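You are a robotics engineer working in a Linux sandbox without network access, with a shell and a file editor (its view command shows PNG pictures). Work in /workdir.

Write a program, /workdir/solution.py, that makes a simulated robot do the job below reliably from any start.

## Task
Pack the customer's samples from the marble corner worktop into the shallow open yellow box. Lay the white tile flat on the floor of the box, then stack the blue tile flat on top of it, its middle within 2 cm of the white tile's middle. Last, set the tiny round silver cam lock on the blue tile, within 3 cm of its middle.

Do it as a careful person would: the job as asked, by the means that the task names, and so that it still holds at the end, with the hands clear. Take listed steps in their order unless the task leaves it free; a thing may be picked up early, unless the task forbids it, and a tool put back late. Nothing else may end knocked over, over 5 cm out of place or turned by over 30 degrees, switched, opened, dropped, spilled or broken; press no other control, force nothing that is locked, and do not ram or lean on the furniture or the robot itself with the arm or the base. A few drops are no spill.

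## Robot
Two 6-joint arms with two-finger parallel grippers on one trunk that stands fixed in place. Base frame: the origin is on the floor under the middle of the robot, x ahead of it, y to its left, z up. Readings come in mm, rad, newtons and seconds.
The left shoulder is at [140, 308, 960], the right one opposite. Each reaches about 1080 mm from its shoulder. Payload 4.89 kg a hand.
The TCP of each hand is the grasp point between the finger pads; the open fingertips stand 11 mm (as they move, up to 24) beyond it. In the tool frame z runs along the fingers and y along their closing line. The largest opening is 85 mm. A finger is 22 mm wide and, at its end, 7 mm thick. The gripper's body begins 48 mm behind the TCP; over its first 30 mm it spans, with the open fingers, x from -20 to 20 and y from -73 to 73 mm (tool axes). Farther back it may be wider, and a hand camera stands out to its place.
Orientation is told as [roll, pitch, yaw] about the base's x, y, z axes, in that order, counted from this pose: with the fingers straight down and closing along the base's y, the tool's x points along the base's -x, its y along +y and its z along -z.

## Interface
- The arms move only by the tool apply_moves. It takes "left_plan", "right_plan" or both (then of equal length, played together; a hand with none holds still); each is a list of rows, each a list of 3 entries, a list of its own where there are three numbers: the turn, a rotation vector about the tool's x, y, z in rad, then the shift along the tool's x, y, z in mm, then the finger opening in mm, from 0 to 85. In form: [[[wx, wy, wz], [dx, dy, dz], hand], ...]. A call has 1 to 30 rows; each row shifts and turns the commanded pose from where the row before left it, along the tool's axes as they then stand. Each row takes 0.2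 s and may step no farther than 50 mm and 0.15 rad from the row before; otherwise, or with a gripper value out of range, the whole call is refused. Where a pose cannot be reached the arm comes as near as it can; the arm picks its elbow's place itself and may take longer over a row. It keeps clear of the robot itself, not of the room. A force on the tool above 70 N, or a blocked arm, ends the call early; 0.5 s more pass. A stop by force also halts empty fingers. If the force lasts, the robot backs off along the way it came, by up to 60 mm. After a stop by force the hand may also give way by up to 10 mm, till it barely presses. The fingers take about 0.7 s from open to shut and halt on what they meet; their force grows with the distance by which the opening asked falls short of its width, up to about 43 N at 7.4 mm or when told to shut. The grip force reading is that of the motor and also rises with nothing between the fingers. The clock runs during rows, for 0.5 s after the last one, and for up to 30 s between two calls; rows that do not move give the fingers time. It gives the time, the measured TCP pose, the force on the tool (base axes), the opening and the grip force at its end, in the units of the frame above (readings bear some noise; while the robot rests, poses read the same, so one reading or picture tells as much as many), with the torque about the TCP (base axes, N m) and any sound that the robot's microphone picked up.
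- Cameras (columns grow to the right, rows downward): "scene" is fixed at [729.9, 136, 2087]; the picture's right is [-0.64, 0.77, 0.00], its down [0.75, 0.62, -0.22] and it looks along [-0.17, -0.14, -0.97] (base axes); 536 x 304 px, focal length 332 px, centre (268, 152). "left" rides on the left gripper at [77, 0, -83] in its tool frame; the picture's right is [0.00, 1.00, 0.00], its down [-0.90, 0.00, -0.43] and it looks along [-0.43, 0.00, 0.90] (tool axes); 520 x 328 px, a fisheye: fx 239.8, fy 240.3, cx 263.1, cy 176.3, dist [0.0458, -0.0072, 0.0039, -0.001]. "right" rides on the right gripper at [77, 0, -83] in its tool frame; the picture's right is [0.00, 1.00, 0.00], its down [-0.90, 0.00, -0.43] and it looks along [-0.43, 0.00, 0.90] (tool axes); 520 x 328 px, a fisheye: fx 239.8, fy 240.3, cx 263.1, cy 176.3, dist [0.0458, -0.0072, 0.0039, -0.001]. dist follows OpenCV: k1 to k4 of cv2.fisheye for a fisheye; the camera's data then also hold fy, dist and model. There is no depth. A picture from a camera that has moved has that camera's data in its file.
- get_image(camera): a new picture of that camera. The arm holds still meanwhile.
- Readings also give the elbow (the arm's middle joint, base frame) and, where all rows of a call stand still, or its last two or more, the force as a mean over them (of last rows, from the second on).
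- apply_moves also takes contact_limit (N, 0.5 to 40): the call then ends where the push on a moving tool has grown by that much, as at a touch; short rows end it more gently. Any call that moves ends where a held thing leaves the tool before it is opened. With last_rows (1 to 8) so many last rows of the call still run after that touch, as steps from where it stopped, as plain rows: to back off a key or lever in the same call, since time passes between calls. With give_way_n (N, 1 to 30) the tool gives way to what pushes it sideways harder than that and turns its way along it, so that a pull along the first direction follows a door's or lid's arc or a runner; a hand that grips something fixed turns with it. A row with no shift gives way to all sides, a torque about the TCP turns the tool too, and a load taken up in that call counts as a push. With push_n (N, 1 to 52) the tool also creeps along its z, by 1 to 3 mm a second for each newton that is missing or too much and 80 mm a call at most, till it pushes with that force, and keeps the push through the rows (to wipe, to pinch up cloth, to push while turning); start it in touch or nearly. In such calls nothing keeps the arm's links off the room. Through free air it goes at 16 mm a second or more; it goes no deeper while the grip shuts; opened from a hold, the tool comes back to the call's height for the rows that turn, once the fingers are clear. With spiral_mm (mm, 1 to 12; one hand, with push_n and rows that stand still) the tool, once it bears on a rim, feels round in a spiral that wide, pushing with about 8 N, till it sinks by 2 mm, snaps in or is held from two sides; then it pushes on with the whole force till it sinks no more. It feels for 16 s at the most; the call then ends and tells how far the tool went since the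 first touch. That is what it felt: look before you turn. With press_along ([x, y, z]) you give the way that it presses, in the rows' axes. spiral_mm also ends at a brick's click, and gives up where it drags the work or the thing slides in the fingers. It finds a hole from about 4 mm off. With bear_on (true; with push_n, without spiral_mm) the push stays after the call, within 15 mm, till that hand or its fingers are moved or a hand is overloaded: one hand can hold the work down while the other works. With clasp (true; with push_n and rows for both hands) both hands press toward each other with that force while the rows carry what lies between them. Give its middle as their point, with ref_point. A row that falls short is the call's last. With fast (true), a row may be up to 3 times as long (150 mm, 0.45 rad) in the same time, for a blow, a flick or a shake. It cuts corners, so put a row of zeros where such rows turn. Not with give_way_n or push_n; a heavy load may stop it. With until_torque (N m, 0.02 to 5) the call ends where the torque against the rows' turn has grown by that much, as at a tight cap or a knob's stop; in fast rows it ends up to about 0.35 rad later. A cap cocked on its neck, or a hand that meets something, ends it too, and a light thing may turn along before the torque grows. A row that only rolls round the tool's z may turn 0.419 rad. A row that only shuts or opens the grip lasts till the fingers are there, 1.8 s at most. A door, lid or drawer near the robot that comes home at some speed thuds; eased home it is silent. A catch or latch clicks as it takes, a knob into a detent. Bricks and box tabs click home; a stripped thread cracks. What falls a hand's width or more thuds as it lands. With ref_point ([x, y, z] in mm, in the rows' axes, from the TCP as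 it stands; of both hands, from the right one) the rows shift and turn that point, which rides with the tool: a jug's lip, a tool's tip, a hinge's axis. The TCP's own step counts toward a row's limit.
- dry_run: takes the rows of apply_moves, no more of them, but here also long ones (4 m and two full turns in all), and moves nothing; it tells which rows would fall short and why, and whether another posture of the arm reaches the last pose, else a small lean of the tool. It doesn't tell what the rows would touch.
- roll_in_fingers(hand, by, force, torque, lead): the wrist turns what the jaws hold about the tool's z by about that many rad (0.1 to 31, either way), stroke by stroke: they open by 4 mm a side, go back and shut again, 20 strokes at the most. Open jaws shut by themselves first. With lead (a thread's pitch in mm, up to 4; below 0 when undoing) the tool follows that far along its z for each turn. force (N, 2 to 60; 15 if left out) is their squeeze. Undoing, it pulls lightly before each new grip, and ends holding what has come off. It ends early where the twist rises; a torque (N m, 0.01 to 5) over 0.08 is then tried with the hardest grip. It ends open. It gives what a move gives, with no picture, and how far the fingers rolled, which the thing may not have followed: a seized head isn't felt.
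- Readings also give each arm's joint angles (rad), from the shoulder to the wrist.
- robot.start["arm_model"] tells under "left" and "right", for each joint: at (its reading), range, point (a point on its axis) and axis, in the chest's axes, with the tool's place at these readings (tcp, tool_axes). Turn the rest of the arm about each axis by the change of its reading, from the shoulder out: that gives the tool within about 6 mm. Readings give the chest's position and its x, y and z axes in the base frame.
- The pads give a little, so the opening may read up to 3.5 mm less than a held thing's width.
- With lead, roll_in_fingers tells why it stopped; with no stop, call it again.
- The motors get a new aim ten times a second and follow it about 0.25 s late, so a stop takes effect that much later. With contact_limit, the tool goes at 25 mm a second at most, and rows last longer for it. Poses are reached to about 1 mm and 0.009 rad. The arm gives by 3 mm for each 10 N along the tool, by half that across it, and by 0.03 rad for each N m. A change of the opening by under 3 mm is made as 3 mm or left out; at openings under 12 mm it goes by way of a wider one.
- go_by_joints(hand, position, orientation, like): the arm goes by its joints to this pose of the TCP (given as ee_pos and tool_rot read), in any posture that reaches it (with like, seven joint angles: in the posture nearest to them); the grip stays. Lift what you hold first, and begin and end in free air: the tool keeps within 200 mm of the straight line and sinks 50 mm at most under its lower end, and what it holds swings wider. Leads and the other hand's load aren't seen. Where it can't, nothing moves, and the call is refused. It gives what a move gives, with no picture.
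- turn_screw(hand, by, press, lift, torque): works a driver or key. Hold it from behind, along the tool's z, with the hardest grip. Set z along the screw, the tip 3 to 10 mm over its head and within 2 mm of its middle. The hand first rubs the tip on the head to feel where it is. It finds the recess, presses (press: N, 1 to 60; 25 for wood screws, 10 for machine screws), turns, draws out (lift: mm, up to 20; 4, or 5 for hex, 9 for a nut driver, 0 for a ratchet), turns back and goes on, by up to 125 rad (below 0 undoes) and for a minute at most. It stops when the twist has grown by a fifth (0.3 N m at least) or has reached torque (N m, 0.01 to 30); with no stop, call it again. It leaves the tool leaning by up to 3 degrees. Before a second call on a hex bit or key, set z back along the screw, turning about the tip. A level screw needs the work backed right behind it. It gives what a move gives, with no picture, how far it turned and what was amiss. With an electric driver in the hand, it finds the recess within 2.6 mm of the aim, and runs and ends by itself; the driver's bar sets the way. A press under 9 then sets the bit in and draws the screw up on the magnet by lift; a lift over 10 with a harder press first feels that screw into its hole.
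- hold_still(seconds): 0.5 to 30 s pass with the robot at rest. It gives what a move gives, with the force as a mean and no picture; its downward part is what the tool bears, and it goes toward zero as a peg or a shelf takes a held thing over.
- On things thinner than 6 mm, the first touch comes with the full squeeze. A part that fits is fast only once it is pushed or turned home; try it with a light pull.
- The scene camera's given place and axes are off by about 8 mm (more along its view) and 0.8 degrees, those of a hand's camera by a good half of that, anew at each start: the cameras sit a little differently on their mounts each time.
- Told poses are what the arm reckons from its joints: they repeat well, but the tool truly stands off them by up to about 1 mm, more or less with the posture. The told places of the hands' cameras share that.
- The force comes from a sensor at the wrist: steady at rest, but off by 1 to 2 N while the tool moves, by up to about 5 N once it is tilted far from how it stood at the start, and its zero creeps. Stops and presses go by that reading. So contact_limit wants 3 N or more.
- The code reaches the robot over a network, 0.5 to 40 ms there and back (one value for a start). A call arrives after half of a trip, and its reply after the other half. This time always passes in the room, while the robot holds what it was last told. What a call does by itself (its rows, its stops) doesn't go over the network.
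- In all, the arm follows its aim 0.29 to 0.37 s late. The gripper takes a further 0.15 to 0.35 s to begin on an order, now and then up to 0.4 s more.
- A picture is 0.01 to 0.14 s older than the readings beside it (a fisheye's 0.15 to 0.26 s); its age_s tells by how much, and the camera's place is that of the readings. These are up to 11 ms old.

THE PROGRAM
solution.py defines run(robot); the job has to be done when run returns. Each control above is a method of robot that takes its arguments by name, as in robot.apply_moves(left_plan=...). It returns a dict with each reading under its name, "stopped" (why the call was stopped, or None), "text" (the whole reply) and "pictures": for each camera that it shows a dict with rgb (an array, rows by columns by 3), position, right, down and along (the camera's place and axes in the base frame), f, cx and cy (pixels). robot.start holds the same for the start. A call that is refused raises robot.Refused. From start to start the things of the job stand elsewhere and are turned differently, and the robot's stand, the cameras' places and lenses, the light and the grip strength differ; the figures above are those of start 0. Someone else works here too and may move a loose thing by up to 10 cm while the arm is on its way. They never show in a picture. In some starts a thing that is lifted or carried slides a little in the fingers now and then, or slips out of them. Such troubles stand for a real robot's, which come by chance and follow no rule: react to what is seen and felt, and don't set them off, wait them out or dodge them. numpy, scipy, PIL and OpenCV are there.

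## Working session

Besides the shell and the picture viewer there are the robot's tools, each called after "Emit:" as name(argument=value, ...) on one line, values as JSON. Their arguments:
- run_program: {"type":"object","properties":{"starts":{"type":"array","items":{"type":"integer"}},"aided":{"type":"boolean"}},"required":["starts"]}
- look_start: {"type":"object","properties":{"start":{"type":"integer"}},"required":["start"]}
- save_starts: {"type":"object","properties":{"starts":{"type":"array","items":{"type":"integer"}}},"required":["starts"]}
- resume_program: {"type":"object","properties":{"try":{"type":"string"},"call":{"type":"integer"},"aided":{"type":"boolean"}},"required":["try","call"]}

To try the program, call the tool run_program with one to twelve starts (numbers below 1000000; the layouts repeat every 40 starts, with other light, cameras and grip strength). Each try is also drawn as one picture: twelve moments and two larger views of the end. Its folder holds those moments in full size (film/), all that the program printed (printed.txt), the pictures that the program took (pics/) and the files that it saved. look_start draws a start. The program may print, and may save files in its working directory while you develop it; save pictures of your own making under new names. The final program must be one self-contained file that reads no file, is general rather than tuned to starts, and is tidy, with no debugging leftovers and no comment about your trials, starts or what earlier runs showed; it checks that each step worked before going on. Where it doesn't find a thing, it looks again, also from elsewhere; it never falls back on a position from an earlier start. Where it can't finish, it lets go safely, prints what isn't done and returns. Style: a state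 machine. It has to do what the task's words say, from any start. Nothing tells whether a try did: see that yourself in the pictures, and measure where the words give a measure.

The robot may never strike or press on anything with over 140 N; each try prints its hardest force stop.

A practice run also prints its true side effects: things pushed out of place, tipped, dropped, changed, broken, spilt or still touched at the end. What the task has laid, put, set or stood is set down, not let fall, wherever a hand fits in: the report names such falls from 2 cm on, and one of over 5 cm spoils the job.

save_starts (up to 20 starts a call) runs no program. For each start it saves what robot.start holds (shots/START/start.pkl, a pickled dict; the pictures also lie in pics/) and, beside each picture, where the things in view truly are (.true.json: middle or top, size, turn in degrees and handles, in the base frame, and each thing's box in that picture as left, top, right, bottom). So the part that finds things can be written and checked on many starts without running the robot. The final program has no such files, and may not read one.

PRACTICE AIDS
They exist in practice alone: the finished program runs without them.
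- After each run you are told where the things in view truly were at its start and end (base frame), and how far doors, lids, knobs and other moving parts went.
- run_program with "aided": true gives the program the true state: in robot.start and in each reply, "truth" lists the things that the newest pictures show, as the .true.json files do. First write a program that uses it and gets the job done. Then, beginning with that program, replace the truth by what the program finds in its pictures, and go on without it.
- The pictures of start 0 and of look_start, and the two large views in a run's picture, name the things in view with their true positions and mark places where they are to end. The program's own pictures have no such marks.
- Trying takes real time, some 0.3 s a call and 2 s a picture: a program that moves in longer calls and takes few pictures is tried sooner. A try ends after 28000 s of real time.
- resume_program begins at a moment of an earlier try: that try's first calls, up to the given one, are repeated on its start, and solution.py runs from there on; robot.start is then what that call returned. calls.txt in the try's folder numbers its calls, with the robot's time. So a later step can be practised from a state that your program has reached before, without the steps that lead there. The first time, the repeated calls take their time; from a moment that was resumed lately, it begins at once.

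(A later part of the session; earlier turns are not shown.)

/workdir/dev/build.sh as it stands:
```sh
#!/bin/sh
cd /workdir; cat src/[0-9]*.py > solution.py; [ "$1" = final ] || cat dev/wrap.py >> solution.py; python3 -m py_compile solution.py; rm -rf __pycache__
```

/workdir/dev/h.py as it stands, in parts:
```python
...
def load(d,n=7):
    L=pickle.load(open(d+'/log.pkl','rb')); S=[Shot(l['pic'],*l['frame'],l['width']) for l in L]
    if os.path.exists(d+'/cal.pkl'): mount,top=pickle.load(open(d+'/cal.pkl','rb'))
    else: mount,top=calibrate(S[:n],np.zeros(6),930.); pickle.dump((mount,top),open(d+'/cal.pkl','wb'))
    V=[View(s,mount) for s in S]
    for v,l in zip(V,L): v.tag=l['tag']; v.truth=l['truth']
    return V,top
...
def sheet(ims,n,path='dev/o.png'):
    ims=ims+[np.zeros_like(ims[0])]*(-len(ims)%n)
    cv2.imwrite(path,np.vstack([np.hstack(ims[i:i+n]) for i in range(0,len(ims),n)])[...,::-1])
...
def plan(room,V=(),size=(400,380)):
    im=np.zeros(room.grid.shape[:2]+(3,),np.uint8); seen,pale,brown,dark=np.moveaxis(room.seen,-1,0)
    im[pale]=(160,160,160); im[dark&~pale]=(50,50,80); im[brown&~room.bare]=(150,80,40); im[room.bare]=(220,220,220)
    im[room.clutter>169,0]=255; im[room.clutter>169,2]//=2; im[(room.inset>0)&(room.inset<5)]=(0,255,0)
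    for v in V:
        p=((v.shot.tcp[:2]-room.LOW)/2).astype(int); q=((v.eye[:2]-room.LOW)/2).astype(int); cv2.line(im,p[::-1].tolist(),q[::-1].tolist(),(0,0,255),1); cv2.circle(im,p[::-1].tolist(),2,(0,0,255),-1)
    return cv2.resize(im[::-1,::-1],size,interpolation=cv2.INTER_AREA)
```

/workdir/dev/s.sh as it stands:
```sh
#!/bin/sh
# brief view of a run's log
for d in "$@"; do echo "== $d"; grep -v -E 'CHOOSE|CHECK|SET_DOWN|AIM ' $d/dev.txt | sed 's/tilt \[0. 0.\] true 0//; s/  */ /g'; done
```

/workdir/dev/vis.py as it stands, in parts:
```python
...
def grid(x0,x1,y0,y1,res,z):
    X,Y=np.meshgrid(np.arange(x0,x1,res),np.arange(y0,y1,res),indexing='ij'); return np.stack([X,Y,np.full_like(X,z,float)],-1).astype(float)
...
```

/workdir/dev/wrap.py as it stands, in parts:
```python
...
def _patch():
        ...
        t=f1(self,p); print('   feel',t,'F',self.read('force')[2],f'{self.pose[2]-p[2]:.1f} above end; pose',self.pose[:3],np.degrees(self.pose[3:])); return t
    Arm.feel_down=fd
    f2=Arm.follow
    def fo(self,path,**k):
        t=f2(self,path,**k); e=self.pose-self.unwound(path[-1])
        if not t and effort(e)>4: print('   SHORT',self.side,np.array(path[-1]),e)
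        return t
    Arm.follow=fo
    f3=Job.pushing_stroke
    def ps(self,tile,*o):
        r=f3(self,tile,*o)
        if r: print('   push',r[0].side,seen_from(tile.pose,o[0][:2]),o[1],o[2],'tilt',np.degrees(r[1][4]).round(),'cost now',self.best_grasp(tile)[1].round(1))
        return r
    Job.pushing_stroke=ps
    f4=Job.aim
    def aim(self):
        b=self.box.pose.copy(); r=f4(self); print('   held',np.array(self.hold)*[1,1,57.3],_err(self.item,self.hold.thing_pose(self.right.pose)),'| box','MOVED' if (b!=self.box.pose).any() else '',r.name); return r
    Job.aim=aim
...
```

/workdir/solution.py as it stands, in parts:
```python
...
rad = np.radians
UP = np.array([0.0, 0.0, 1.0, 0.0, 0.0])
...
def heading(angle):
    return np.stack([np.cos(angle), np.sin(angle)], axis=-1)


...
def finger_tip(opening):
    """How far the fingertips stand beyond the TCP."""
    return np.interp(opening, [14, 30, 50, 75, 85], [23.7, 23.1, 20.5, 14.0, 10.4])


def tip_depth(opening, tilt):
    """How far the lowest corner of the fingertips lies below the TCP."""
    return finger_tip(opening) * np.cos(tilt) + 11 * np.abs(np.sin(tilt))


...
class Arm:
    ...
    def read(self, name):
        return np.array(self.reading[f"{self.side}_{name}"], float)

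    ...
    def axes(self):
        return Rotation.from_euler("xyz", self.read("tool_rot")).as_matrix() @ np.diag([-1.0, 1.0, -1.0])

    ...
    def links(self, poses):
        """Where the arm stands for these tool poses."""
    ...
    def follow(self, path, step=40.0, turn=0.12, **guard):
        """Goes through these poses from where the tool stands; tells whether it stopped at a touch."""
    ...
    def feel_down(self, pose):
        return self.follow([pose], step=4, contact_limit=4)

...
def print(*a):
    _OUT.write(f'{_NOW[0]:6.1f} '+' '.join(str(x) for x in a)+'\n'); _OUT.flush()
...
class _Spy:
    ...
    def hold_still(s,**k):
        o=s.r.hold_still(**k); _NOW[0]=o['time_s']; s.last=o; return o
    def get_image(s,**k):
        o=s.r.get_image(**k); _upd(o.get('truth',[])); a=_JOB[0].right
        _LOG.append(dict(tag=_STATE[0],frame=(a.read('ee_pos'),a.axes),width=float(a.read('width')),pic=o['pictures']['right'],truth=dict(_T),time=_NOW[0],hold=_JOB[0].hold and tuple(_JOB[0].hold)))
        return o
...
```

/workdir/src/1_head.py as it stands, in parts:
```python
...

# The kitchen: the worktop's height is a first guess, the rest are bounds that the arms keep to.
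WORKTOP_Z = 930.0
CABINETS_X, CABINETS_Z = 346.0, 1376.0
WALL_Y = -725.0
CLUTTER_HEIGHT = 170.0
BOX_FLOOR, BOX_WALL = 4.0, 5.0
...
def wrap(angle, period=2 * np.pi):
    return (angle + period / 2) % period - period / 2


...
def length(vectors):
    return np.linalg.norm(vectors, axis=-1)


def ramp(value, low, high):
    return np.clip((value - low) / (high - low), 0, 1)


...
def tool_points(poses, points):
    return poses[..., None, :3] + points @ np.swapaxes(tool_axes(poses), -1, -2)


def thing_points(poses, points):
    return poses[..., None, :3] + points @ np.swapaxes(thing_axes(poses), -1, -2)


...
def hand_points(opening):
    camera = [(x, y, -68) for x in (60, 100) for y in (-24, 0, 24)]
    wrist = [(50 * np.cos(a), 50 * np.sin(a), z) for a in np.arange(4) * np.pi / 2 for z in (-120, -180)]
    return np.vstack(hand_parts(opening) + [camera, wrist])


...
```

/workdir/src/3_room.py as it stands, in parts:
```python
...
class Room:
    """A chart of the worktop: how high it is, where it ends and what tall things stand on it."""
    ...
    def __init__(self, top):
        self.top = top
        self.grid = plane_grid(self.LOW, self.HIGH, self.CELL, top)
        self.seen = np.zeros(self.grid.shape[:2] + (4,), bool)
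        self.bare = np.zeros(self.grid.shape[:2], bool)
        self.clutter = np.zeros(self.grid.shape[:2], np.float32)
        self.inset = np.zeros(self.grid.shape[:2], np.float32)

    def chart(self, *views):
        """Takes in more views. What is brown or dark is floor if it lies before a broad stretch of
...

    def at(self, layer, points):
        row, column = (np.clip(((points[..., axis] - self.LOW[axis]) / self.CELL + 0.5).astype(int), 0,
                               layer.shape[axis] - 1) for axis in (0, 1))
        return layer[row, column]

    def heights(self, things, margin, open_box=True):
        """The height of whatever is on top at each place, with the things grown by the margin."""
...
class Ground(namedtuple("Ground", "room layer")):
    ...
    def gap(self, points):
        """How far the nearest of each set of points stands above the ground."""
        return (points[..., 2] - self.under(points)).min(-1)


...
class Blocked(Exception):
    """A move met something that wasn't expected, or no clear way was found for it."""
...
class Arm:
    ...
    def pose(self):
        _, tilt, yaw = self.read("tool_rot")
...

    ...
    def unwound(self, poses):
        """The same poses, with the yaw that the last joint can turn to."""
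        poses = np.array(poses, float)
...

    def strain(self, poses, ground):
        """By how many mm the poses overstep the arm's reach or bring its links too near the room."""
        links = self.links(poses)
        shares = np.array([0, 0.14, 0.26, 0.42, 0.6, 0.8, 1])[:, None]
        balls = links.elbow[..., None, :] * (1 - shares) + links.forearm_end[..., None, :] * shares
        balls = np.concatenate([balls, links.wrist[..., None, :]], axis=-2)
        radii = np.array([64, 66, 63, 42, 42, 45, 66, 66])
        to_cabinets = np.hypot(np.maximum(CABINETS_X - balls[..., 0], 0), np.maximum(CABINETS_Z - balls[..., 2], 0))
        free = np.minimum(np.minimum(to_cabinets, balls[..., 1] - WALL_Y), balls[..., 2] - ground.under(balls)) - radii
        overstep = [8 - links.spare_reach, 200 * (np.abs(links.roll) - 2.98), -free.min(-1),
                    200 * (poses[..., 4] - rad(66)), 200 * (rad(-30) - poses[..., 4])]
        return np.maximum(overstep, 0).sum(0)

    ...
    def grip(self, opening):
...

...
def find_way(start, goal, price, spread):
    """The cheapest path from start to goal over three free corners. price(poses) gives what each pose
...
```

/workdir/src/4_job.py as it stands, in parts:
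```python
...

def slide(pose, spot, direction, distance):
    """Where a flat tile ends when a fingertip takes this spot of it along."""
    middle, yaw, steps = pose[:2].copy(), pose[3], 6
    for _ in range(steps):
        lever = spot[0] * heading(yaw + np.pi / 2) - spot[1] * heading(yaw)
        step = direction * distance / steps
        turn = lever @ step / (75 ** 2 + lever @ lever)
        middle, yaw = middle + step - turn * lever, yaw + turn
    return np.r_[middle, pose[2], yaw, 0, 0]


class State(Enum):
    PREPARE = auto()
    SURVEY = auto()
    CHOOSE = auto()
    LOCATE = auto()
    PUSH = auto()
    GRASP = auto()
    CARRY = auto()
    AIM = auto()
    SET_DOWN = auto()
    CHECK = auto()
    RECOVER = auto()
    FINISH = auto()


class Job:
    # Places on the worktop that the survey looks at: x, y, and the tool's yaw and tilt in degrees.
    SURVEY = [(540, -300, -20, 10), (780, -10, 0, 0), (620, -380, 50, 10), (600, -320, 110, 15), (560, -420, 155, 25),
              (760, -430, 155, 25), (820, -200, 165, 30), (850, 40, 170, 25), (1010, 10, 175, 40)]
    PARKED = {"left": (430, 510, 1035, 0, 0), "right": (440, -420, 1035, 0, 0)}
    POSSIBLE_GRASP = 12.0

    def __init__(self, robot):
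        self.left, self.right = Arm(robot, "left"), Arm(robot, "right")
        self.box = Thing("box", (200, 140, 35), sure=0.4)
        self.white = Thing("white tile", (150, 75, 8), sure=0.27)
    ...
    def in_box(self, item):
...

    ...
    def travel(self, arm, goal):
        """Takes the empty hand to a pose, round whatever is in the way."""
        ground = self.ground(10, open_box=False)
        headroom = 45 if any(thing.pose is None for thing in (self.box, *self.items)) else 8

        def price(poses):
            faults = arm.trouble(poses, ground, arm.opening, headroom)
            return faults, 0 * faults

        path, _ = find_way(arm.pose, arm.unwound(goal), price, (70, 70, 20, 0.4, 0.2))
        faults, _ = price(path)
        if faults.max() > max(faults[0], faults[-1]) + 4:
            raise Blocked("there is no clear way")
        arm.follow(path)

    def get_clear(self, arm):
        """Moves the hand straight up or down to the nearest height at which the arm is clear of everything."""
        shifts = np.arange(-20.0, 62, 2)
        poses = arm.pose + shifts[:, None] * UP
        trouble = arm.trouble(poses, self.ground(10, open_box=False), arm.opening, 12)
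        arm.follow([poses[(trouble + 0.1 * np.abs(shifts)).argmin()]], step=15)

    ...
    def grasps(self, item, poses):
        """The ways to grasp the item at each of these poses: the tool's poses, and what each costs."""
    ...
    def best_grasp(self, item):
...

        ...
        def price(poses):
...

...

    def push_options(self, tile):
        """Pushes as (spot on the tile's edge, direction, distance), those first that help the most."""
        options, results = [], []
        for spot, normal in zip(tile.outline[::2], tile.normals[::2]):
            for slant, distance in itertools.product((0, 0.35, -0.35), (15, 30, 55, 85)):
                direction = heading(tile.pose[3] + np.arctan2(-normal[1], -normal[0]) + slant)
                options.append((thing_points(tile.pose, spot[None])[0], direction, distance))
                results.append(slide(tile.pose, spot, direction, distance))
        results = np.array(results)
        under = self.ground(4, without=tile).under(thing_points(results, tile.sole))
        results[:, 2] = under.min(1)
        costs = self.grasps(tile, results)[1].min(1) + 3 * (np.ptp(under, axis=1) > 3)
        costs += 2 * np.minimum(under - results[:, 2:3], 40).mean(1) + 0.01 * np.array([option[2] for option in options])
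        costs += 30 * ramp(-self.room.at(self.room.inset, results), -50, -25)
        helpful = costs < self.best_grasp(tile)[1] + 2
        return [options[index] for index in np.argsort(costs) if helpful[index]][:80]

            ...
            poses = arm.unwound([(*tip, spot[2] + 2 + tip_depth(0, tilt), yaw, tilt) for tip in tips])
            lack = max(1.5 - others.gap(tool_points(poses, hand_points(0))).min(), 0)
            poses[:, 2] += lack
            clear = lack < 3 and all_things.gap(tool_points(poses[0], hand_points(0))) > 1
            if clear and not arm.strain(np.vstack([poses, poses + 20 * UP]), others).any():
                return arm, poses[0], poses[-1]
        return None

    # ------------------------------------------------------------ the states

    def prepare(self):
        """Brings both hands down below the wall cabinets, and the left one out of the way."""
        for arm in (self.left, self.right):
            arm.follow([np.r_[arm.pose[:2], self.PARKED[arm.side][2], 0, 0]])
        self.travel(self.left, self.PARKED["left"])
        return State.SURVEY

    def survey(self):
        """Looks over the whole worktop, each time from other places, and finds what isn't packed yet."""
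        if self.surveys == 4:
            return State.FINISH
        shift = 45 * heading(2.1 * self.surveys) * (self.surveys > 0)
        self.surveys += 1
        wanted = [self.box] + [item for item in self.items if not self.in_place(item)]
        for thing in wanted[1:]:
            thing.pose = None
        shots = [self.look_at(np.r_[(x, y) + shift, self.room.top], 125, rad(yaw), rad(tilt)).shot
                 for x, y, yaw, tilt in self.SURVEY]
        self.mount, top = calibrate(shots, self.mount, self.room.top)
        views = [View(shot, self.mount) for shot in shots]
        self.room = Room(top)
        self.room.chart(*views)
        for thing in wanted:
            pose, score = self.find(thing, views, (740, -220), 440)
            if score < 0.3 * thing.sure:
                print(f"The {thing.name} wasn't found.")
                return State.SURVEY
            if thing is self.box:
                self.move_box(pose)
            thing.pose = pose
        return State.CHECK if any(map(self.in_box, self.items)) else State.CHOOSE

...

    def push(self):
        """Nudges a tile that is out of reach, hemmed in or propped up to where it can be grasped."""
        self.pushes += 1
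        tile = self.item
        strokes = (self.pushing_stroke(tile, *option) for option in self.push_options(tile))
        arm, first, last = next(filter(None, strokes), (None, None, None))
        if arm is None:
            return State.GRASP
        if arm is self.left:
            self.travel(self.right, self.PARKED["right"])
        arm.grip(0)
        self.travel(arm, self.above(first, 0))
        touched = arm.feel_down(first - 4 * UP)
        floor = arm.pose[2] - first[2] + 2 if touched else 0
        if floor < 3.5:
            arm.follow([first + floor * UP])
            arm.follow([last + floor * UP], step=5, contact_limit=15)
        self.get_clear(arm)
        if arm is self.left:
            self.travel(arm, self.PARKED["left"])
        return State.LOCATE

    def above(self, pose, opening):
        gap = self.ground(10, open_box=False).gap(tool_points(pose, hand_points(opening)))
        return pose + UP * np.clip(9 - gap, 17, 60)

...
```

```bash
cd /workdir; dev/s.sh runs/015_start6 | sed -n '7,12p;28,52p' | cut -c1-170;  dev/s.sh runs/015_start19 | cut -c1-170
```

```text
 34.2 find cam lock v8 n9 0.49 [ 586.9 -349.4 930.8] err [3.7 2.5 0.8] 0.0 
 34.2 LOCATE WHITE 
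 43.6 find white tile v9 n1 0.68 [986.9 49.8 930.8] err [ 0.3 -0.7 0.8] -0.7 
 43.6 PUSH WHITE 
 43.6 push left [ 38.2 -37.5] [-0.6 -0.8] 85 tilt 35.0 cost now 23.4
 60.7 feel True F 1.6 1.1 above end; pose [969.8 117.1 955.7] [135.1 35.1]
 130.5 CARRY BLUE 
 141.5 feel True F -1.1 7.9 above end; pose [ 734.6 -423.4 958.5] [72.3 0.1]
 148.8 truth blue [735.0, -423.0, 976.0] -> [734.0, -423.0, 946.0] -18.0 tilt 0
 148.8 find box v16 n1 0.64 [ 734.2 -423.3 930.8] err [ 0. -1.2 1.3] -0.2 
 148.8 find blue tile v16 n1 0.72 [ 735.5 -422.5 942.8] err [ 0.9 -1.2 0.8] 0.1 
 148.8 LOCATE CAM 
 155.9 find cam lock v17 n1 0.53 [ 586.5 -343.7 930.8] err [-1.4 -0. 0.8] 0.0 
 155.9 GRASP CAM 
 160.2 feel True F 1.0 3.6 above end; pose [ 586.1 -343.6 953.5] [-0.4 -0.2]
 162.4 CARRY CAM 
 166.7 feel True F 0.9 7.2 above end; pose [ 561.1 -340.4 955.5] [0.1 0. ]
 173.2 truth lock [586.0, -345.0, 936.0] -> [560.0, -340.0, 936.0] 157.0 tilt 0
 173.2 find box v18 n1 0.65 [ 733.8 -423.2 930.8] err [ 0.1 -0.8 1.3] -0.2 
 173.2 find blue tile v18 n1 0.72 [ 735.6 -422.7 942.8] err [ 0.8 -1.4 0.8] -0.2 
 179.3 find cam lock v19 n1 0.46 [ 561.2 -343.7 930.8] err [2.9 2.5 0.8] 0.0 
 179.3 LOCATE CAM 
 181.6 find cam lock v20 n1 0.45 [ 560.9 -344. 930.8] err [3.3 2.4 0.8] 0.0 
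 181.6 GRASP CAM 
 186.5 feel True F 1.5 3.9 above end; pose [ 560.7 -344. 953.8] [0.1 0.1]
 188.8 CARRY CAM 
 192.8 feel True F 1.8 7.3 above end; pose [ 559.1 -339.9 955.5] [0.1 0.1]
 199.4 find box v21 n1 0.66 [ 733.8 -423.4 930.8] err [-0.2 -0.8 1.3] -0.2 
 199.4 find blue tile v21 n1 0.70 [ 735.5 -422.6 942.8] err [ 0.9 -1.3 0.8] 0.0 
 205.4 find cam lock v22 n1 0.34 [ 559.8 -339.3 930.8] err [-0.9 0.4 0.8] 0.0 
 209.7 find cam lock v23 n2 0.47 [ 561.6 -345. 930.8] err [3.6 4.4 0.8] 0.0 
== runs/015_start19
 0.0 PREPARE 
 5.3 SURVEY 
 37.7 find box v8 n9 0.89 [ 706.5 -257.6 931.5] err [ 1.6 -0.1 2. ] 0.2 
 37.7 find white tile v8 n9 0.37 [1029.4 38.4 931.5] err [-0. -4.6 1.5] -0.1 
 37.7 find blue tile v8 n9 0.67 [859.6 -14.9 931.5] err [-1.4 0.1 1.5] 0.2 
 37.7 find cam lock v8 n9 0.60 [ 765.7 -422.4 931.5] err [2.2 0.7 1.5] 0.0 
 37.7 LOCATE WHITE 
 37.7 A move in LOCATE failed: there is no clear way
 37.7 RECOVER WHITE 
 50.7 find box v9 n1 0.74 [ 706.2 -257.3 931.5] err [ 1.7 -0.6 2. ] 0.2 
 62.4 find white tile v10 n1 0.71 [1030.9 37.3 931.5] err [ 1. -3.1 1.5] -0.0 
 62.4 LOCATE WHITE 
 64.8 find white tile v11 n1 0.71 [1030.8 36.8 931.5] err [ 1.5 -3.1 1.5] 0.0 
 64.8 PUSH WHITE 
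 64.8 push left [60.1 37.5] [1. 0.3] 85 tilt 50.0 cost now 30.4
 88.5 feel True F 0.4 1.7 above end; pose [968.8 101.7 954.9] [135.9 50. ]
 101.5 LOCATE WHITE 
 109.3 truth white [1034.0, 38.0, 934.0] -> [1090.0, 25.0, 934.0] 179.0 tilt 0
 109.3 find white tile v12 n1 0.66 [1085.9 24.9 931.5] err [ 0.2 -4.1 1.5] -0.2 
 111.8 find white tile v13 n2 0.72 [1085.9 24.7 931.5] err [ 0.3 -4.1 1.5] -0.1 
 111.8 PUSH WHITE 
 111.8 GRASP WHITE 
 111.8 FINISH WHITE 
 126.6 Not packed as asked: white tile, blue tile, cam lock.
```

View /workdir/runs/015_start19/film.png

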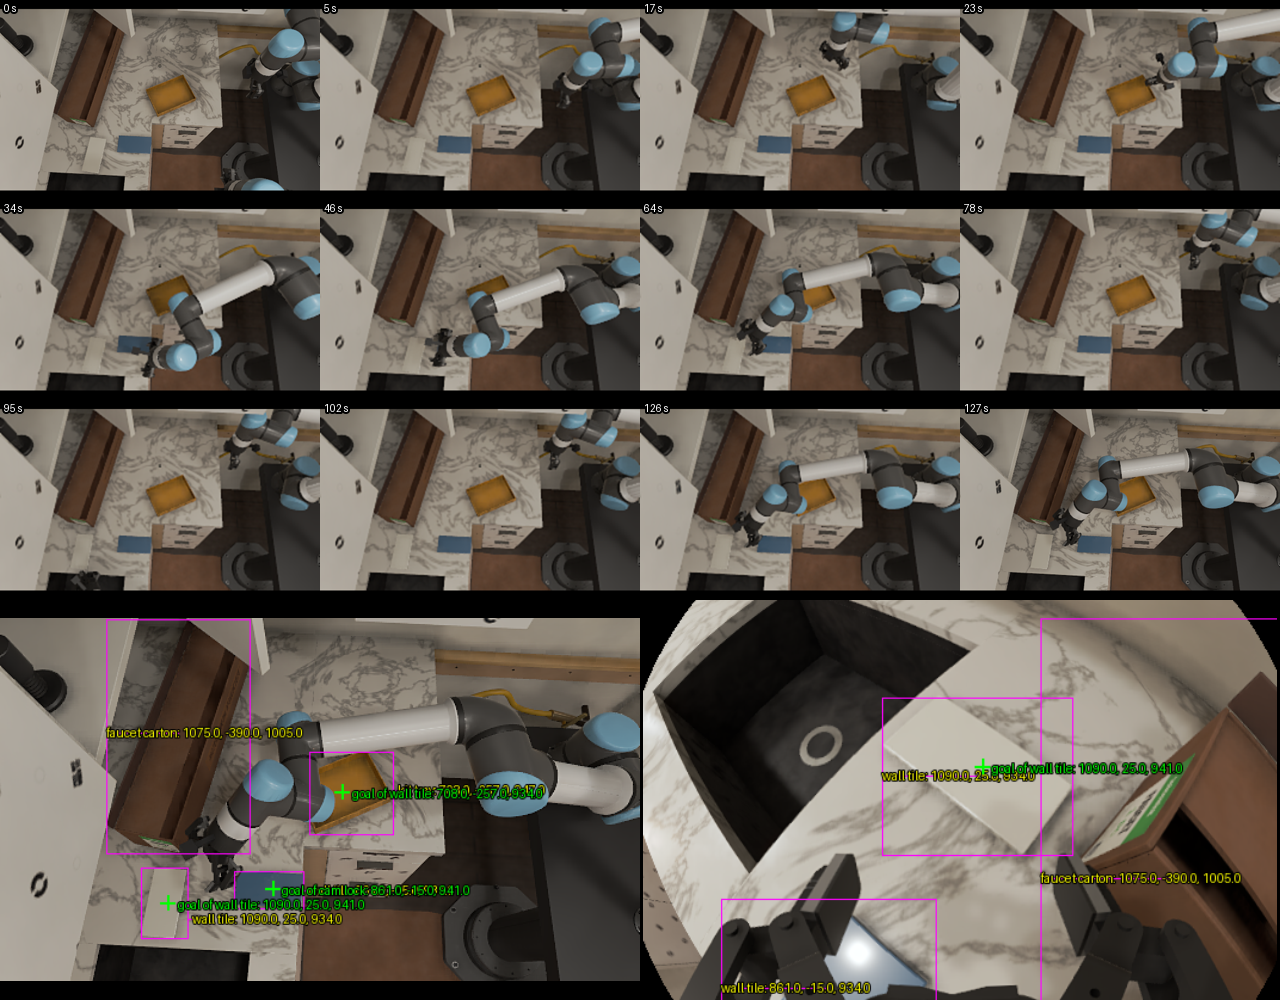

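```bash
cd /workdir; awk '$2>60 && $2<90' runs/015_start19/calls.txt; cat src/*.py > solution.py; cat >> solution.py <<'E'
def run(robot):
    np.set_printoptions(suppress=True,precision=1,linewidth=200)
    import pickle
    class R:
        start=dict(pickle.load(open('/workdir/shots/19/start.pkl','rb')),**{k:v for k,v in robot.start.items() if k!='pictures'})
    arm=Arm(R,'left'); arm.robot=robot; arm.reading=robot.hold_still(seconds=.5)
    def truth():
        o=robot.get_image(camera='scene'); print([(t['centre'],t['yaw'],t['tilt']) for t in o['truth'] if t['name']=='wall tile'][:1])
    arm.opening=45.
    for tip,shift,turn,n in [((1015,60),(-60,-20),0,8),((960,40),(0,0),-50,8),((960,30),(-30,-30),0,4)]:
        yaw,tilt=rad(135),rad(45)
        p=np.r_[tip+heading(yaw)*(finger_tip(45)*np.sin(tilt)-11*np.cos(tilt)),938+tip_depth(45,tilt),yaw,tilt]
        print('spare',arm.links(p).spare_reach)
        arm.follow([p+30*UP]); t=arm.feel_down(p-5*UP); print(t,arm.pose-p)
        q=arm.pose+np.r_[shift,0,rad(turn),0]
        arm.follow([q],step=8,turn=.06,push_n=n,press_along=(-arm.axes[2]).tolist()); print(arm.reading['text'][:200].replace('\n',' '),arm.pose-q,arm.read('force'),arm.read('width'))
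        arm.follow([arm.pose+30*UP]); truth()
E
```

```text
37 61.4 s apply_moves
38 62.4 s hold_still
39 62.5 s get_image
40 63.8 s apply_moves
41 64.8 s hold_still
42 64.8 s get_image
43 78.3 s apply_moves
44 80.0 s apply_moves
45 86.4 s apply_moves
46 88.5 s apply_moves
```

Emit:
resume_program(try="runs/015_start19", call=44, aided=true)

```text
start 19: the program ran to its end; ended at 106 s after 16 calls; force stops 0; side effects: none; picture: runs/016_start19/film.png
truly, at the start (base frame, mm): wall tile middle [1034.0, 38.0, 934.0], turned 175.0 degrees; kit tray top [708.0, -257.0, 934.0], turned -153.0 degrees; wall tile middle [861.0, -15.0, 934.0], turned -90.0 degrees; cam lock middle [768.0, -422.0, 936.0], turned 84.0 degrees; kit tray middle [708.0, -257.0, 947.0], turned -153.0 degrees; left base top drawer middle [598.0, -343.0, 787.0], slid to 0.0 (shut 0.0, open 380.0)
truly, at the end (base frame, mm): wall tile middle [1090.0, 25.0, 934.0], turned 179.0 degrees; kit tray top [708.0, -257.0, 934.0], turned -153.0 degrees; wall tile middle [830.0, -23.0, 934.0], turned -94.0 degrees; cam lock middle [768.0, -422.0, 936.0], turned 84.0 degrees; left base top drawer middle [598.0, -343.0, 787.0], slid to 0.0 (shut 0.0, open 380.0); kit tray middle [708.0, -257.0, 947.0], turned -153.0 degrees; faucet carton middle [1075.0, -390.0, 1005.0], turned 171.0 degrees
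truly, parts that move: left base top drawer slides from 0 (shut) to 380 (open) mm: 0 at the start, 0 to 0 on the way, 0 at the end
spare 37.00222390055217
False [ 0.8  1.9 -3.9  0.   0. ]
time_s: 90.7 left_ee_pos: [952.1, 46.8, 953.9] left_tool_rot: [-0.021, 0.794, 2.344] left_force: [6.2, -0.4, 8.1] left_ft_torque: [0.15, -0.08, 0.01] left_width: 46.0 left_grasp_force: 0.8 left_joint  [ 1.4 -0.2 -2.9 -0.   0. ] [ 6.2 -0.4  8.1] 46.0
[([1090.0, 25.0, 934.0], 179.0, 0)]
spare 83.28836653412566
False [ 0.1 -0.2 -4.7 -0.  -0. ]
time_s: 98.3 left_ee_pos: [953.5, 43.5, 953.9] left_tool_rot: [-0.014, 0.801, 1.583] left_force: [3.0, -5.7, 9.4] left_ft_torque: [0.1, 0.14, 0.04] left_width: 45.6 left_grasp_force: 0.8 left_joint an [-1.5 -1.4 -2.1  0.1  0. ] [ 3.  -5.7  9.4] 45.6
[([1090.0, 25.0, 934.0], 179.0, 0)]
spare 79.88837940696249
False [ 0.1 -0.2 -5.5 -0.  -0. ]
time_s: 105.6 left_ee_pos: [925.6, 6.9, 954.2] left_tool_rot: [-0.009, 0.789, 2.353] left_force: [3.2, 1.6, 4.0] left_ft_torque: [0.16, 0.08, -0.03] left_width: 45.6 left_grasp_force: 0.1 left_joint a [ 0.6  2.  -1.  -0.   0. ] [3.2 1.6 4. ] 45.6
[([1090.0, 25.0, 934.0], 179.0, 0)]
```

```bash
cd /workdir; python3 - <<'E'
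s=open('solution.py').read()
s=s.replace("for tip,shift,turn,n in [((1015,60),(-60,-20),0,8),((960,40),(0,0),-50,8),((960,30),(-30,-30),0,4)]:","for tip,shift,turn,n in [((1075,65),(-90,0),0,8),((1000,25),(0,0),50,8),((1000,25),(-30,-20),0,5)]:").replace("yaw,tilt=rad(135),rad(45)","yaw,tilt=rad(135 if not turn else 95),rad(58 if tip[0]>1050 else 45)")
open('solution.py','w').write(s)
E
```

```text
(no output)
```

Emit:
resume_program(try="runs/015_start19", call=44, aided=true)

```text
start 19: the program ran to its end; ended at 108 s after 16 calls; force stops 0; side effects: none; picture: runs/017_start19/film.png
truly, at the start (base frame, mm): wall tile middle [1034.0, 38.0, 934.0], turned 175.0 degrees; kit tray top [708.0, -257.0, 934.0], turned -153.0 degrees; wall tile middle [861.0, -15.0, 934.0], turned -90.0 degrees; cam lock middle [768.0, -422.0, 936.0], turned 84.0 degrees; kit tray middle [708.0, -257.0, 947.0], turned -153.0 degrees; left base top drawer middle [598.0, -343.0, 787.0], slid to 0.0 (shut 0.0, open 380.0)
truly, at the end (base frame, mm): wall tile middle [946.0, 31.0, 934.0], turned -170.0 degrees; kit tray top [708.0, -257.0, 934.0], turned -153.0 degrees; wall tile middle [838.0, -20.0, 934.0], turned -84.0 degrees; left base top drawer middle [598.0, -343.0, 787.0], slid to 0.0 (shut 0.0, open 380.0); kit tray middle [708.0, -257.0, 947.0], turned -153.0 degrees; faucet carton middle [1075.0, -390.0, 1005.0], turned 171.0 degrees
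truly, parts that move: left base top drawer slides from 0 (shut) to 380 (open) mm: 0 at the start, 0 to 0 on the way, 0 at the end
spare 4.672223355458755
True [ 0.1  0.2  1.7 -0.  -0. ]
time_s: 91.9 left_ee_pos: [977.4, 75.1, 957.3] left_tool_rot: [0.0, 1.019, 2.354] left_force: [5.0, -2.5, 6.8] left_ft_torque: [0.01, 0.05, 0.03] left_width: 46.4 left_grasp_force: 0.0 left_joint angl [ 0.9  1.3 -2.9  0.   0. ] [ 5.  -2.5  6.8] 46.4
[([958.0, 47.0, 934.0], -171.0, 0)]
spare -38.77466498132537
False [-14.1   8.9  10.7   0.1   0. ]
time_s: 100.8 left_ee_pos: [982.8, 41.2, 961.6] left_tool_rot: [0.005, 0.832, 2.62] left_force: [-1.9, 1.2, 6.0] left_ft_torque: [-0.02, 0.12, -0.08] left_width: 45.6 left_grasp_force: 0.8 left_joint  [-2.5  0.2 -9.8  0.  -0. ] [-1.9  1.2  6. ] 45.6
[([964.0, 41.0, 934.0], -169.0, 0)]
spare 40.308659430553234
True [-0.6 -0.4  1.6 -0.   0. ]
time_s: 107.3 left_ee_pos: [964.8, 10.3, 961.5] left_tool_rot: [0.002, 0.789, 2.356] left_force: [4.0, 0.8, 4.0] left_ft_torque: [0.07, 0.02, -0.04] left_width: 46.0 left_grasp_force: 0.9 left_joint a [ 0.5  0.6 -0.8  0.   0. ] [4.  0.8 4. ] 46.0
[([946.0, 31.0, 934.0], -170.0, 0)]
```

```bash
cd /workdir; python3 - <<'E'
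s=open('solution.py').read()
i=s.index("    def truth():")
s=s[:i]+'''    def truth():
        o=robot.get_image(camera='left'); t=[(t['centre'],t['yaw'],t['tilt']) for t in o['truth'] if t['name']=='wall tile']; print('  ',t); return np.array(t[0][0][:2])
    arm.opening=45.
    c=np.array([1034,38.])
    for off,shift,turn,n in [((0,30),(0,0),0,8),((-15,30),(-50,0),0,8),((0,0),(0,0),45,8),((0,0),(0,0),-45,12),((-15,30),(40,-10),0,12)]:
        yaw,tilt=rad(135-max(turn,0)*.5),rad(55)
        p=np.r_[c+off+heading(yaw)*(finger_tip(45)*np.sin(tilt)-11*np.cos(tilt)),938+tip_depth(45,tilt),yaw,tilt]
        print('spare',arm.links(p).spare_reach.round(),off,shift,turn,n)
        arm.follow([p+30*UP]); t=arm.feel_down(p-5*UP); print('  ',t,arm.pose-p); truth()
        q=arm.pose+np.r_[shift,0,rad(turn),0]
        if t: arm.follow([q],step=8,turn=.06,push_n=n,press_along=(-arm.axes[2]).tolist()); print('  ',arm.pose-q,arm.read('force'),arm.read('width'))
        arm.follow([arm.pose+30*UP]); c=truth()
'''
open('solution.py','w').write(s)
E
```

```text
(no output)
```

Emit:
resume_program(try="runs/015_start19", call=44, aided=true)

```text
start 19: the program ran to its end; ended at 120 s after 31 calls; force stops 0; side effects: none; picture: runs/018_start19/film.png
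truly, at the start (base frame, mm): wall tile middle [1034.0, 38.0, 934.0], turned 175.0 degrees; kit tray top [708.0, -257.0, 934.0], turned -153.0 degrees; wall tile middle [861.0, -15.0, 934.0], turned -90.0 degrees; cam lock middle [768.0, -422.0, 936.0], turned 84.0 degrees; kit tray middle [708.0, -257.0, 947.0], turned -153.0 degrees; left base top drawer middle [598.0, -343.0, 787.0], slid to 0.0 (shut 0.0, open 380.0)
truly, at the end (base frame, mm): wall tile middle [1033.0, 30.0, 934.0], turned -177.0 degrees; kit tray top [708.0, -257.0, 934.0], turned -153.0 degrees; wall tile middle [861.0, -15.0, 934.0], turned -90.0 degrees; left base top drawer middle [598.0, -343.0, 787.0], slid to 0.0 (shut 0.0, open 380.0); kit tray middle [708.0, -257.0, 947.0], turned -153.0 degrees
truly, parts that move: left base top drawer slides from 0 (shut) to 380 (open) mm: 0 at the start, 0 to 0 on the way, 0 at the end
spare 42.0 (0, 30) (0, 0) 0 8
   True [ 0.4 -0.2  1.6  0.   0. ]
   [([1034.0, 38.0, 934.0], 175.0, 0), ([861.0, -15.0, 934.0], -90.0, 0)]
   [-0.1  0.  -0.1 -0.   0. ] [ 1.4 -1.5  4.5] 45.2
   [([1034.0, 38.0, 934.0], 175.0, 0), ([861.0, -15.0, 934.0], -90.0, 0)]
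spare 56.0 (-15, 30) (-50, 0) 0 8
   True [ 0.4  0.3  1.4 -0.  -0. ]
   [([1034.0, 38.0, 934.0], 175.0, 0), ([861.0, -15.0, 934.0], -90.0, 0)]
   [ 1.3  0.2 -0.3 -0.   0. ] [ 5.2 -0.6  6.8] 45.6
   [([991.0, 42.0, 934.0], -180.0, 0), ([861.0, -15.0, 934.0], -90.0, 0)]
spare 37.0 (0, 0) (0, 0) 45 8
   True [-0.1  0.2  1.4 -0.   0. ]
   [([991.0, 42.0, 934.0], -180.0, 0), ([861.0, -15.0, 934.0], -90.0, 0)]
   [-1.6 -0.1 -0.2 -0.   0. ] [-3.   0.8  7.6] 45.6
   [([997.0, 39.0, 934.0], -179.0, 0), ([861.0, -15.0, 934.0], -90.0, 0)]
spare 69.0 (0, 0) (0, 0) -45 12
   True [0.6 0.  1.5 0.  0. ]
   [([997.0, 39.0, 934.0], -179.0, 0), ([861.0, -15.0, 934.0], -90.0, 0)]
   [-0.4 -0.4 -0.3  0.1  0. ] [ 6.1 -4.6 12.7] 45.6
   [([997.0, 39.0, 934.0], -179.0, 0), ([861.0, -15.0, 934.0], -90.0, 0)]
spare 93.0 (-15, 30) (40, -10) 0 12
   True [-0.4  0.2  1.5 -0.   0. ]
   [([997.0, 39.0, 934.0], -179.0, 0), ([861.0, -15.0, 934.0], -90.0, 0)]
   [-2.  -0.5 -0.1 -0.   0. ] [-5.3 -0.4 12.8] 46.0
   [([1033.0, 30.0, 934.0], -177.0, 0), ([861.0, -15.0, 934.0], -90.0, 0)]
```

```bash
cd /workdir; cat > /tmp/a.py <<'E'
exec(open('dev/h.py').read())
ims=[]
for d in sorted(glob.glob('runs/015_*')):
    V,top=load(d); n=9
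    room=Room(top); room.chart(*V[:n]); ims.append(plan(room,V[:n]))
    rows=(room.inset>0).argmax(0); x=room.grid[rows,np.arange(len(rows))]
    print(d,[int(x[int((y+760)/2),0]) for y in (-500,-400,-300,-200,-140,-100,-80,-40,0,40,80,110)])
sheet(ims,3)
E
python3 /tmp/a.py
```

```text
runs/015_start13 [328, 464, 462, 462, 458, 746, 724, 720, 744, 792, 792, 792]
runs/015_start15 [298, 362, 360, 358, 358, 684, 688, 684, 692, 692, 692, 692]
runs/015_start19 [302, 460, 460, 460, 358, 750, 728, 622, 744, 790, 790, 790]
runs/015_start3 [320, 364, 362, 350, 354, 356, 590, 590, 694, 694, 694, 694]
runs/015_start4 [332, 410, 412, 366, 366, 742, 732, 718, 736, 742, 742, 742]
runs/015_start6 [328, 464, 464, 462, 460, 740, 728, 728, 788, 792, 792, 792]
```

View /workdir/dev/o.png

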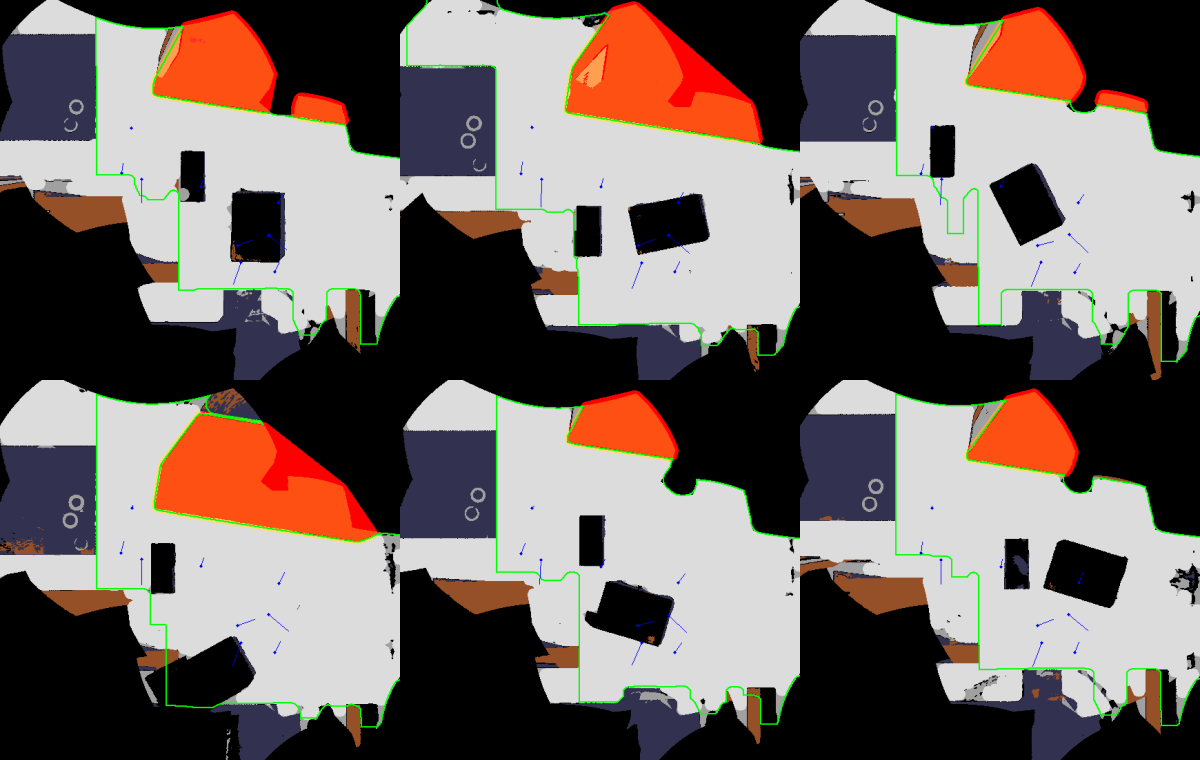

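```bash
cd /workdir; cat > dev/ed.py <<'E'
def sub(p,a,b):
    s=open(p).read(); assert s.count(a)==1,(a,s.count(a)); open(p,'w').write(s.replace(a,b))
def between(p,a,b,new):
    s=open(p).read(); i=s.index(a); j=s.index(b,i); open(p,'w').write(s[:i]+new+s[j:])
H='src/1_head.py'; V='src/2_vision.py'; R='src/3_room.py'; J='src/4_job.py'; W='dev/wrap.py'
E
python3 - <<'E'
exec(open('dev/ed.py').read())
sub(H,'''# The kitchen: the worktop's height is a first guess, the rest are bounds that the arms keep to.
WORKTOP_Z = 930.0
CABINETS_X, CABINETS_Z = 346.0, 1376.0
WALL_Y = -725.0
''','''# The kitchen. The worktop's height and near end are cautious first guesses, which the survey replaces.
WORKTOP_Z, WORKTOP_END_X = 930.0, 360.0
CABINETS_Z, CABINETS_OVERHANG = 1376.0, 15.0
WALL_Y = -725.0
''')
sub(R,'''        self.top = top
        self.grid''','''        self.top, self.end_x = top, WORKTOP_END_X
        self.grid''')
sub(R,'''    def at(self, layer, points):''','''    def measure_end(self):
        """Finds where the worktop, and with it the row of wall cabinets, ends in front of the right arm."""
        edge = self.grid[(self.inset > 0).argmax(0), np.arange(self.grid.shape[1])]
        self.end_x = float(np.median(edge[np.abs(edge[:, 1] + 300) < 130, 0]))

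    def at(self, layer, points):''')
sub(R,'''        to_cabinets = np.hypot(np.maximum(CABINETS_X - balls[..., 0], 0), np.maximum(CABINETS_Z - balls[..., 2], 0))
''','''        to_cabinets = length(np.maximum([ground.room.end_x - CABINETS_OVERHANG, CABINETS_Z] - balls[..., ::2], 0))
''')
between(J,'    SURVEY = [(540','    PARKED','''    SURVEY = [(540, -300, -20, 10), (800, -170, -45, 0), (780, -10, 0, 0), (620, -380, 50, 10), (600, -320, 110, 15),
              (560, -420, 155, 25), (760, -430, 155, 25), (820, -200, 165, 30), (850, 40, 170, 25), (1010, 10, 175, 40)]
''')
sub(J,'''        self.room.chart(*views)
''','''        self.room.chart(*views)
        self.room.measure_end()
''')
between(J,'def slide(pose','class State','''class Stroke(namedtuple("Stroke", "spot angle distance on_top")):
    """A way to slide a tile with shut fingertips: against a spot of its edge, or pressed on its top."""

    def result(self, pose):
        middle, yaw, steps = pose[:2].copy(), pose[3], 6
        step = heading(pose[3] + self.angle) * self.distance / steps
        for _ in range(steps):
            lever = self.spot[0] * heading(yaw + np.pi / 2) - self.spot[1] * heading(yaw)
            turn = lever @ step / ((115 if self.on_top else 75) ** 2 + lever @ lever)
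            middle, yaw = middle + step - turn * lever, yaw + turn
        return np.r_[middle, pose[2], yaw, 0, 0]


''')
between(J,'''        path, _ = find_way(arm.pose, arm.unwound(goal)''','''    def get_clear''','''        start, goal = arm.pose, arm.unwound(goal)
        drawn_in = np.r_[self.PARKED[arm.side][:3], (start[3] + goal[3]) / 2, 0]
        for stops in ((start, goal), (start, drawn_in, goal)):
            path = np.vstack([find_way(*leg, price, (70, 70, 20, 0.4, 0.2))[0] for leg in zip(stops, stops[1:])])
            faults, _ = price(path)
            if faults.max() < max(faults[0], faults[-1]) + 4:
                return arm.follow(path)
        raise Blocked("there is no clear way")

''')
between(J,'    def push_options(self, tile):','    # ------------------------------------------------------------ the states','''    def helpful_strokes(self, tile):
        """Strokes after which the tile is easier to grasp, the best first."""
        distances = (15, 30, 55, 85)
        strokes = [Stroke(spot, np.arctan2(-normal[1], -normal[0]) + slant, distance, False)
                   for spot, normal in zip(tile.outline[::2], tile.normals[::2])
                   for slant in (0, 0.35, -0.35) for distance in distances]
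        if tile.flat:
            spots = [(0, 0), (45, 15), (45, -15), (-45, 15), (-45, -15)]
            strokes += [Stroke(np.r_[spot, tile.size[2]], angle, distance, True)
                        for spot in spots for angle in np.arange(16) * np.pi / 8 for distance in distances]
        results = np.array([stroke.result(tile.pose) for stroke in strokes])
        ground = self.ground(4, without=tile)
        under, halfway = (ground.under(thing_points(poses, tile.sole)) for poses in (results, (results + tile.pose) / 2))
        results[:, 2] = under.min(1)

        def overlap(heights):
            return 4 * (np.ptp(heights, axis=-1) > 3) + 2 * np.minimum(heights - heights.min(-1)[..., None], 40).mean(-1)

        now = overlap(ground.under(thing_points(tile.pose, tile.sole)))
        costs = self.grasps(tile, results)[1].min(1) + overlap(under) + np.maximum(overlap(halfway) - now, 0)
        costs += 30 * ramp(-self.room.at(self.room.inset, results), -50, -25)
        costs += [0.01 * stroke.distance + stroke.on_top for stroke in strokes]
        helpful = costs < self.best_grasp(tile)[1] + now
        return [strokes[index] for index in np.argsort(costs) if helpful[index]]

    def plan_stroke(self, tile):
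        """The best stroke that an arm can make: the stroke, the arm, and its first and last pose."""
        others, all_things = self.ground(3, without=tile), self.ground(3)
        hand = hand_points(0)
        for stroke in self.helpful_strokes(tile)[:200]:
            spot = thing_points(tile.pose, stroke.spot[None])[0]
            way = np.linspace(*((0, stroke.distance) if stroke.on_top else (-22, stroke.distance - 9)), 12)
            tips = spot[:2] + way[:, None] * heading(tile.pose[3] + stroke.angle)
            for tilt, arm, side in itertools.product(rad([0, 20, 35, 50, 60]), (self.right, self.left), (1, -1)):
                yaw = np.arctan2(*(spot[:2] - arm.base[:2])[::-1]) + side * rad(155)
                places = tips + heading(yaw) * (finger_tip(0) * np.sin(tilt) - 11 * np.cos(tilt) * (tilt > 0))
                poses = arm.unwound([(*place, spot[2] + 2 + tip_depth(0, tilt), yaw, tilt) for place in places])
                if arm.strain(np.vstack([poses, poses + 15 * UP]), others).any():
                    continue
                lack = max(1.5 - others.gap(tool_points(poses, hand)).min(), 0)
                poses[:, 2] += lack
                if lack < 3 and all_things.gap(tool_points(poses[0], hand)) > 1:
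                    return stroke, arm, poses[0], poses[-1]
        return None

''')
between(J,'    def push(self):','    def above(self','''    def push(self):
        """Slides a tile that is out of reach, hemmed in or propped up to where it can be grasped."""
        self.pushes += 1
        plan = self.plan_stroke(self.item)
        if plan is None:
            return State.GRASP
        stroke, arm, first, last = plan
        if arm is self.left:
            self.travel(self.right, self.PARKED["right"])
        arm.grip(0)
        self.travel(arm, self.above(first, 0))
        touched = arm.feel_down(first - 6 * UP)
        floor = arm.pose[2] - first[2] + 2 if touched else -2
        if stroke.on_top and touched and floor < 5:
            arm.follow([last + (floor - 2) * UP], step=8, push_n=10, press_along=(-arm.axes[2]).tolist())
        elif not stroke.on_top and floor < 3.5:
            arm.follow([first + floor * UP])
            arm.follow([last + floor * UP], step=5, contact_limit=15)
        self.get_clear(arm)
        if arm is self.left:
            self.travel(arm, self.PARKED["left"])
        return State.CHECK if self.in_box(self.item) else State.LOCATE

''')
between(W,'    f3=Job.pushing_stroke','    f4=Job.aim','''    f3=Job.plan_stroke
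    def ps(self,tile):
        r=f3(self,tile)
        if r: print('   push',r[1].side,r[0].spot[:2],np.degrees(wrap(r[0].angle+tile.pose[3])).round(),r[0][2:],'tilt',np.degrees(r[2][4]).round(),'cost now',self.best_grasp(tile)[1].round(1),'expect',r[0].result(tile.pose)[[0,1,3]]*[1,1,57.3])
        return r
    Job.plan_stroke=ps
''')
E
cat > dev/simpush.py <<'E'
exec(open('dev/h.py').read())
rng=np.random.default_rng(int(sys.argv[1]))
class R: start=pickle.load(open('shots/0/start.pkl','rb'))
for d,s,box in (('runs/015_start19',100,(708,-257,-153)),('runs/015_start3',0,(448,-218,119)),('runs/015_start4',50,(622,-274,74))):
    V,top=load(d); job=Job(R); job.room=Room(top); job.room.chart(*V[:9]); job.room.measure_end()
    job.box.pose=np.r_[box[:2],top,rad(box[2]),0,0]
    n=0
    while n<int(sys.argv[2]):
        w=np.r_[rng.uniform(920,1090),rng.uniform(0,90),top,rng.uniform(0,np.pi),0,0]; b=np.r_[rng.uniform(760,900)+s,rng.uniform(-200,-10),top,0,0,0]
        if n==0 and s==100: w[[0,1,3]]=1034,38,rad(85); b[:2]=861,-15
        if n==1 and s==100: w[[0,1,3]]=1090,25,rad(89); b[:2]=861,-15
        job.white.pose=None; job.blue.pose=b
        if job.ground(5,without=job.blue).gap(thing_points(b,job.blue.sole))<-1 or job.ground(8).gap(thing_points(w,job.white.sole))<-1: continue
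        n+=1; job.white.pose=w; out=[]; t0=time.time()
        for k in range(7):
            c=job.best_grasp(job.white)[1]; out.append(f'{c:.0f}')
            if c<=job.POSSIBLE_GRASP: break
            p=job.plan_stroke(job.white)
            if p is None: out.append('NONE at '+str((job.white.pose[[0,1,3]]*[1,1,57.3]).round())); break
            st=p[0]._replace(distance=p[0].distance*rng.uniform(.8,1.05)); job.white.pose=st.result(job.white.pose)+np.r_[rng.normal(0,3,2),0,rng.normal(0,.06),0,0]
            out.append(p[1].side[0]+('T' if st.on_top else 'e')+str(p[0].distance)+('!' if job.ground(0,without=job.white).gap(thing_points(job.white.pose,job.white.sole))<-1 else ''))
        print(s,(w[[0,1,3]]*[1,1,57.3]).round(),b[:2].round(),' '.join(out),f'{time.time()-t0:.0f}s')
E
python3 dev/simpush.py 0 10
```

```text
100 [1034.   38.   85.] [861. -15.] 30 lT55 25 lT85 4 3s
100 [1090.   25.   89.] [861. -15.] 38 lT85 33 le55 30 le85! 4 4s
100 [1017.   29.  107.] [ 907. -126.] 32 lT85 25 re85 2 3s
100 [959.   5.  73.] [ 888. -183.] 5 0s
100 [1019.   27.  121.] [888. -21.] 34 le15 33 re30 33 le30! 27 le85! 21 rT85 7 7s
100 [1078.   87.    3.] [981. -14.] 30 lT85 7 1s
100 [1049.   46.  167.] [869. -40.] 28 le55 23 le30 6 3s
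100 [1058.   50.   52.] [918. -45.] 27 lT85 6 1s
100 [1080.   11.  156.] [ 868. -128.] 31 lT85! 7 2s
100 [948.  36. 164.] [939. -90.] 5 0s
0 [1022.   59.  164.] [769. -41.] 27 lT85 5 2s
0 [1003.   38.  158.] [772. -65.] 25 lT85 4 1s
0 [1001.   78.  126.] [801. -54.] 33 le85 23 le85 2 3s
0 [954.  46.   4.] [783. -32.] 4 0s
0 [1042.   81.   62.] [793. -44.] 31 lT85 21 le55 4 3s
0 [1029.   65.   15.] [ 809. -101.] 25 lT85 5 1s
0 [959.  63. 125.] [787. -15.] 29 le85 7 1s
0 [940.  46. 147.] [ 790. -186.] 23 le85 2 1s
0 [1069.   85.   47.] [ 762. -108.] 32 lT85 22 rT85 3 3s
0 [994.  69. 111.] [805. -64.] 32 le85 25 le85 3 3s
50 [1053.   78.   57.] [881. -87.] 28 lT85 7 2s
50 [1017.   81.   81.] [ 867. -142.] 29 lT85 7 1s
50 [949.  13.  22.] [821. -98.] 3 0s
50 [948.  73.   4.] [ 862. -110.] 4 0s
50 [934.  52. 132.] [921. -88.] 26 le85 3 1s
50 [1000.   81.   83.] [ 916. -108.] 28 le85 4 1s
50 [921.  65. 122.] [902. -69.] 26 le85 3 2s
50 [951.  38.  68.] [ 827. -119.] 5 0s
50 [1026.   34.  128.] [ 842. -173.] 33 le85 22 le85 2 3s
50 [1048.   25.  169.] [ 814. -165.] 26 lT85 4 2s
```

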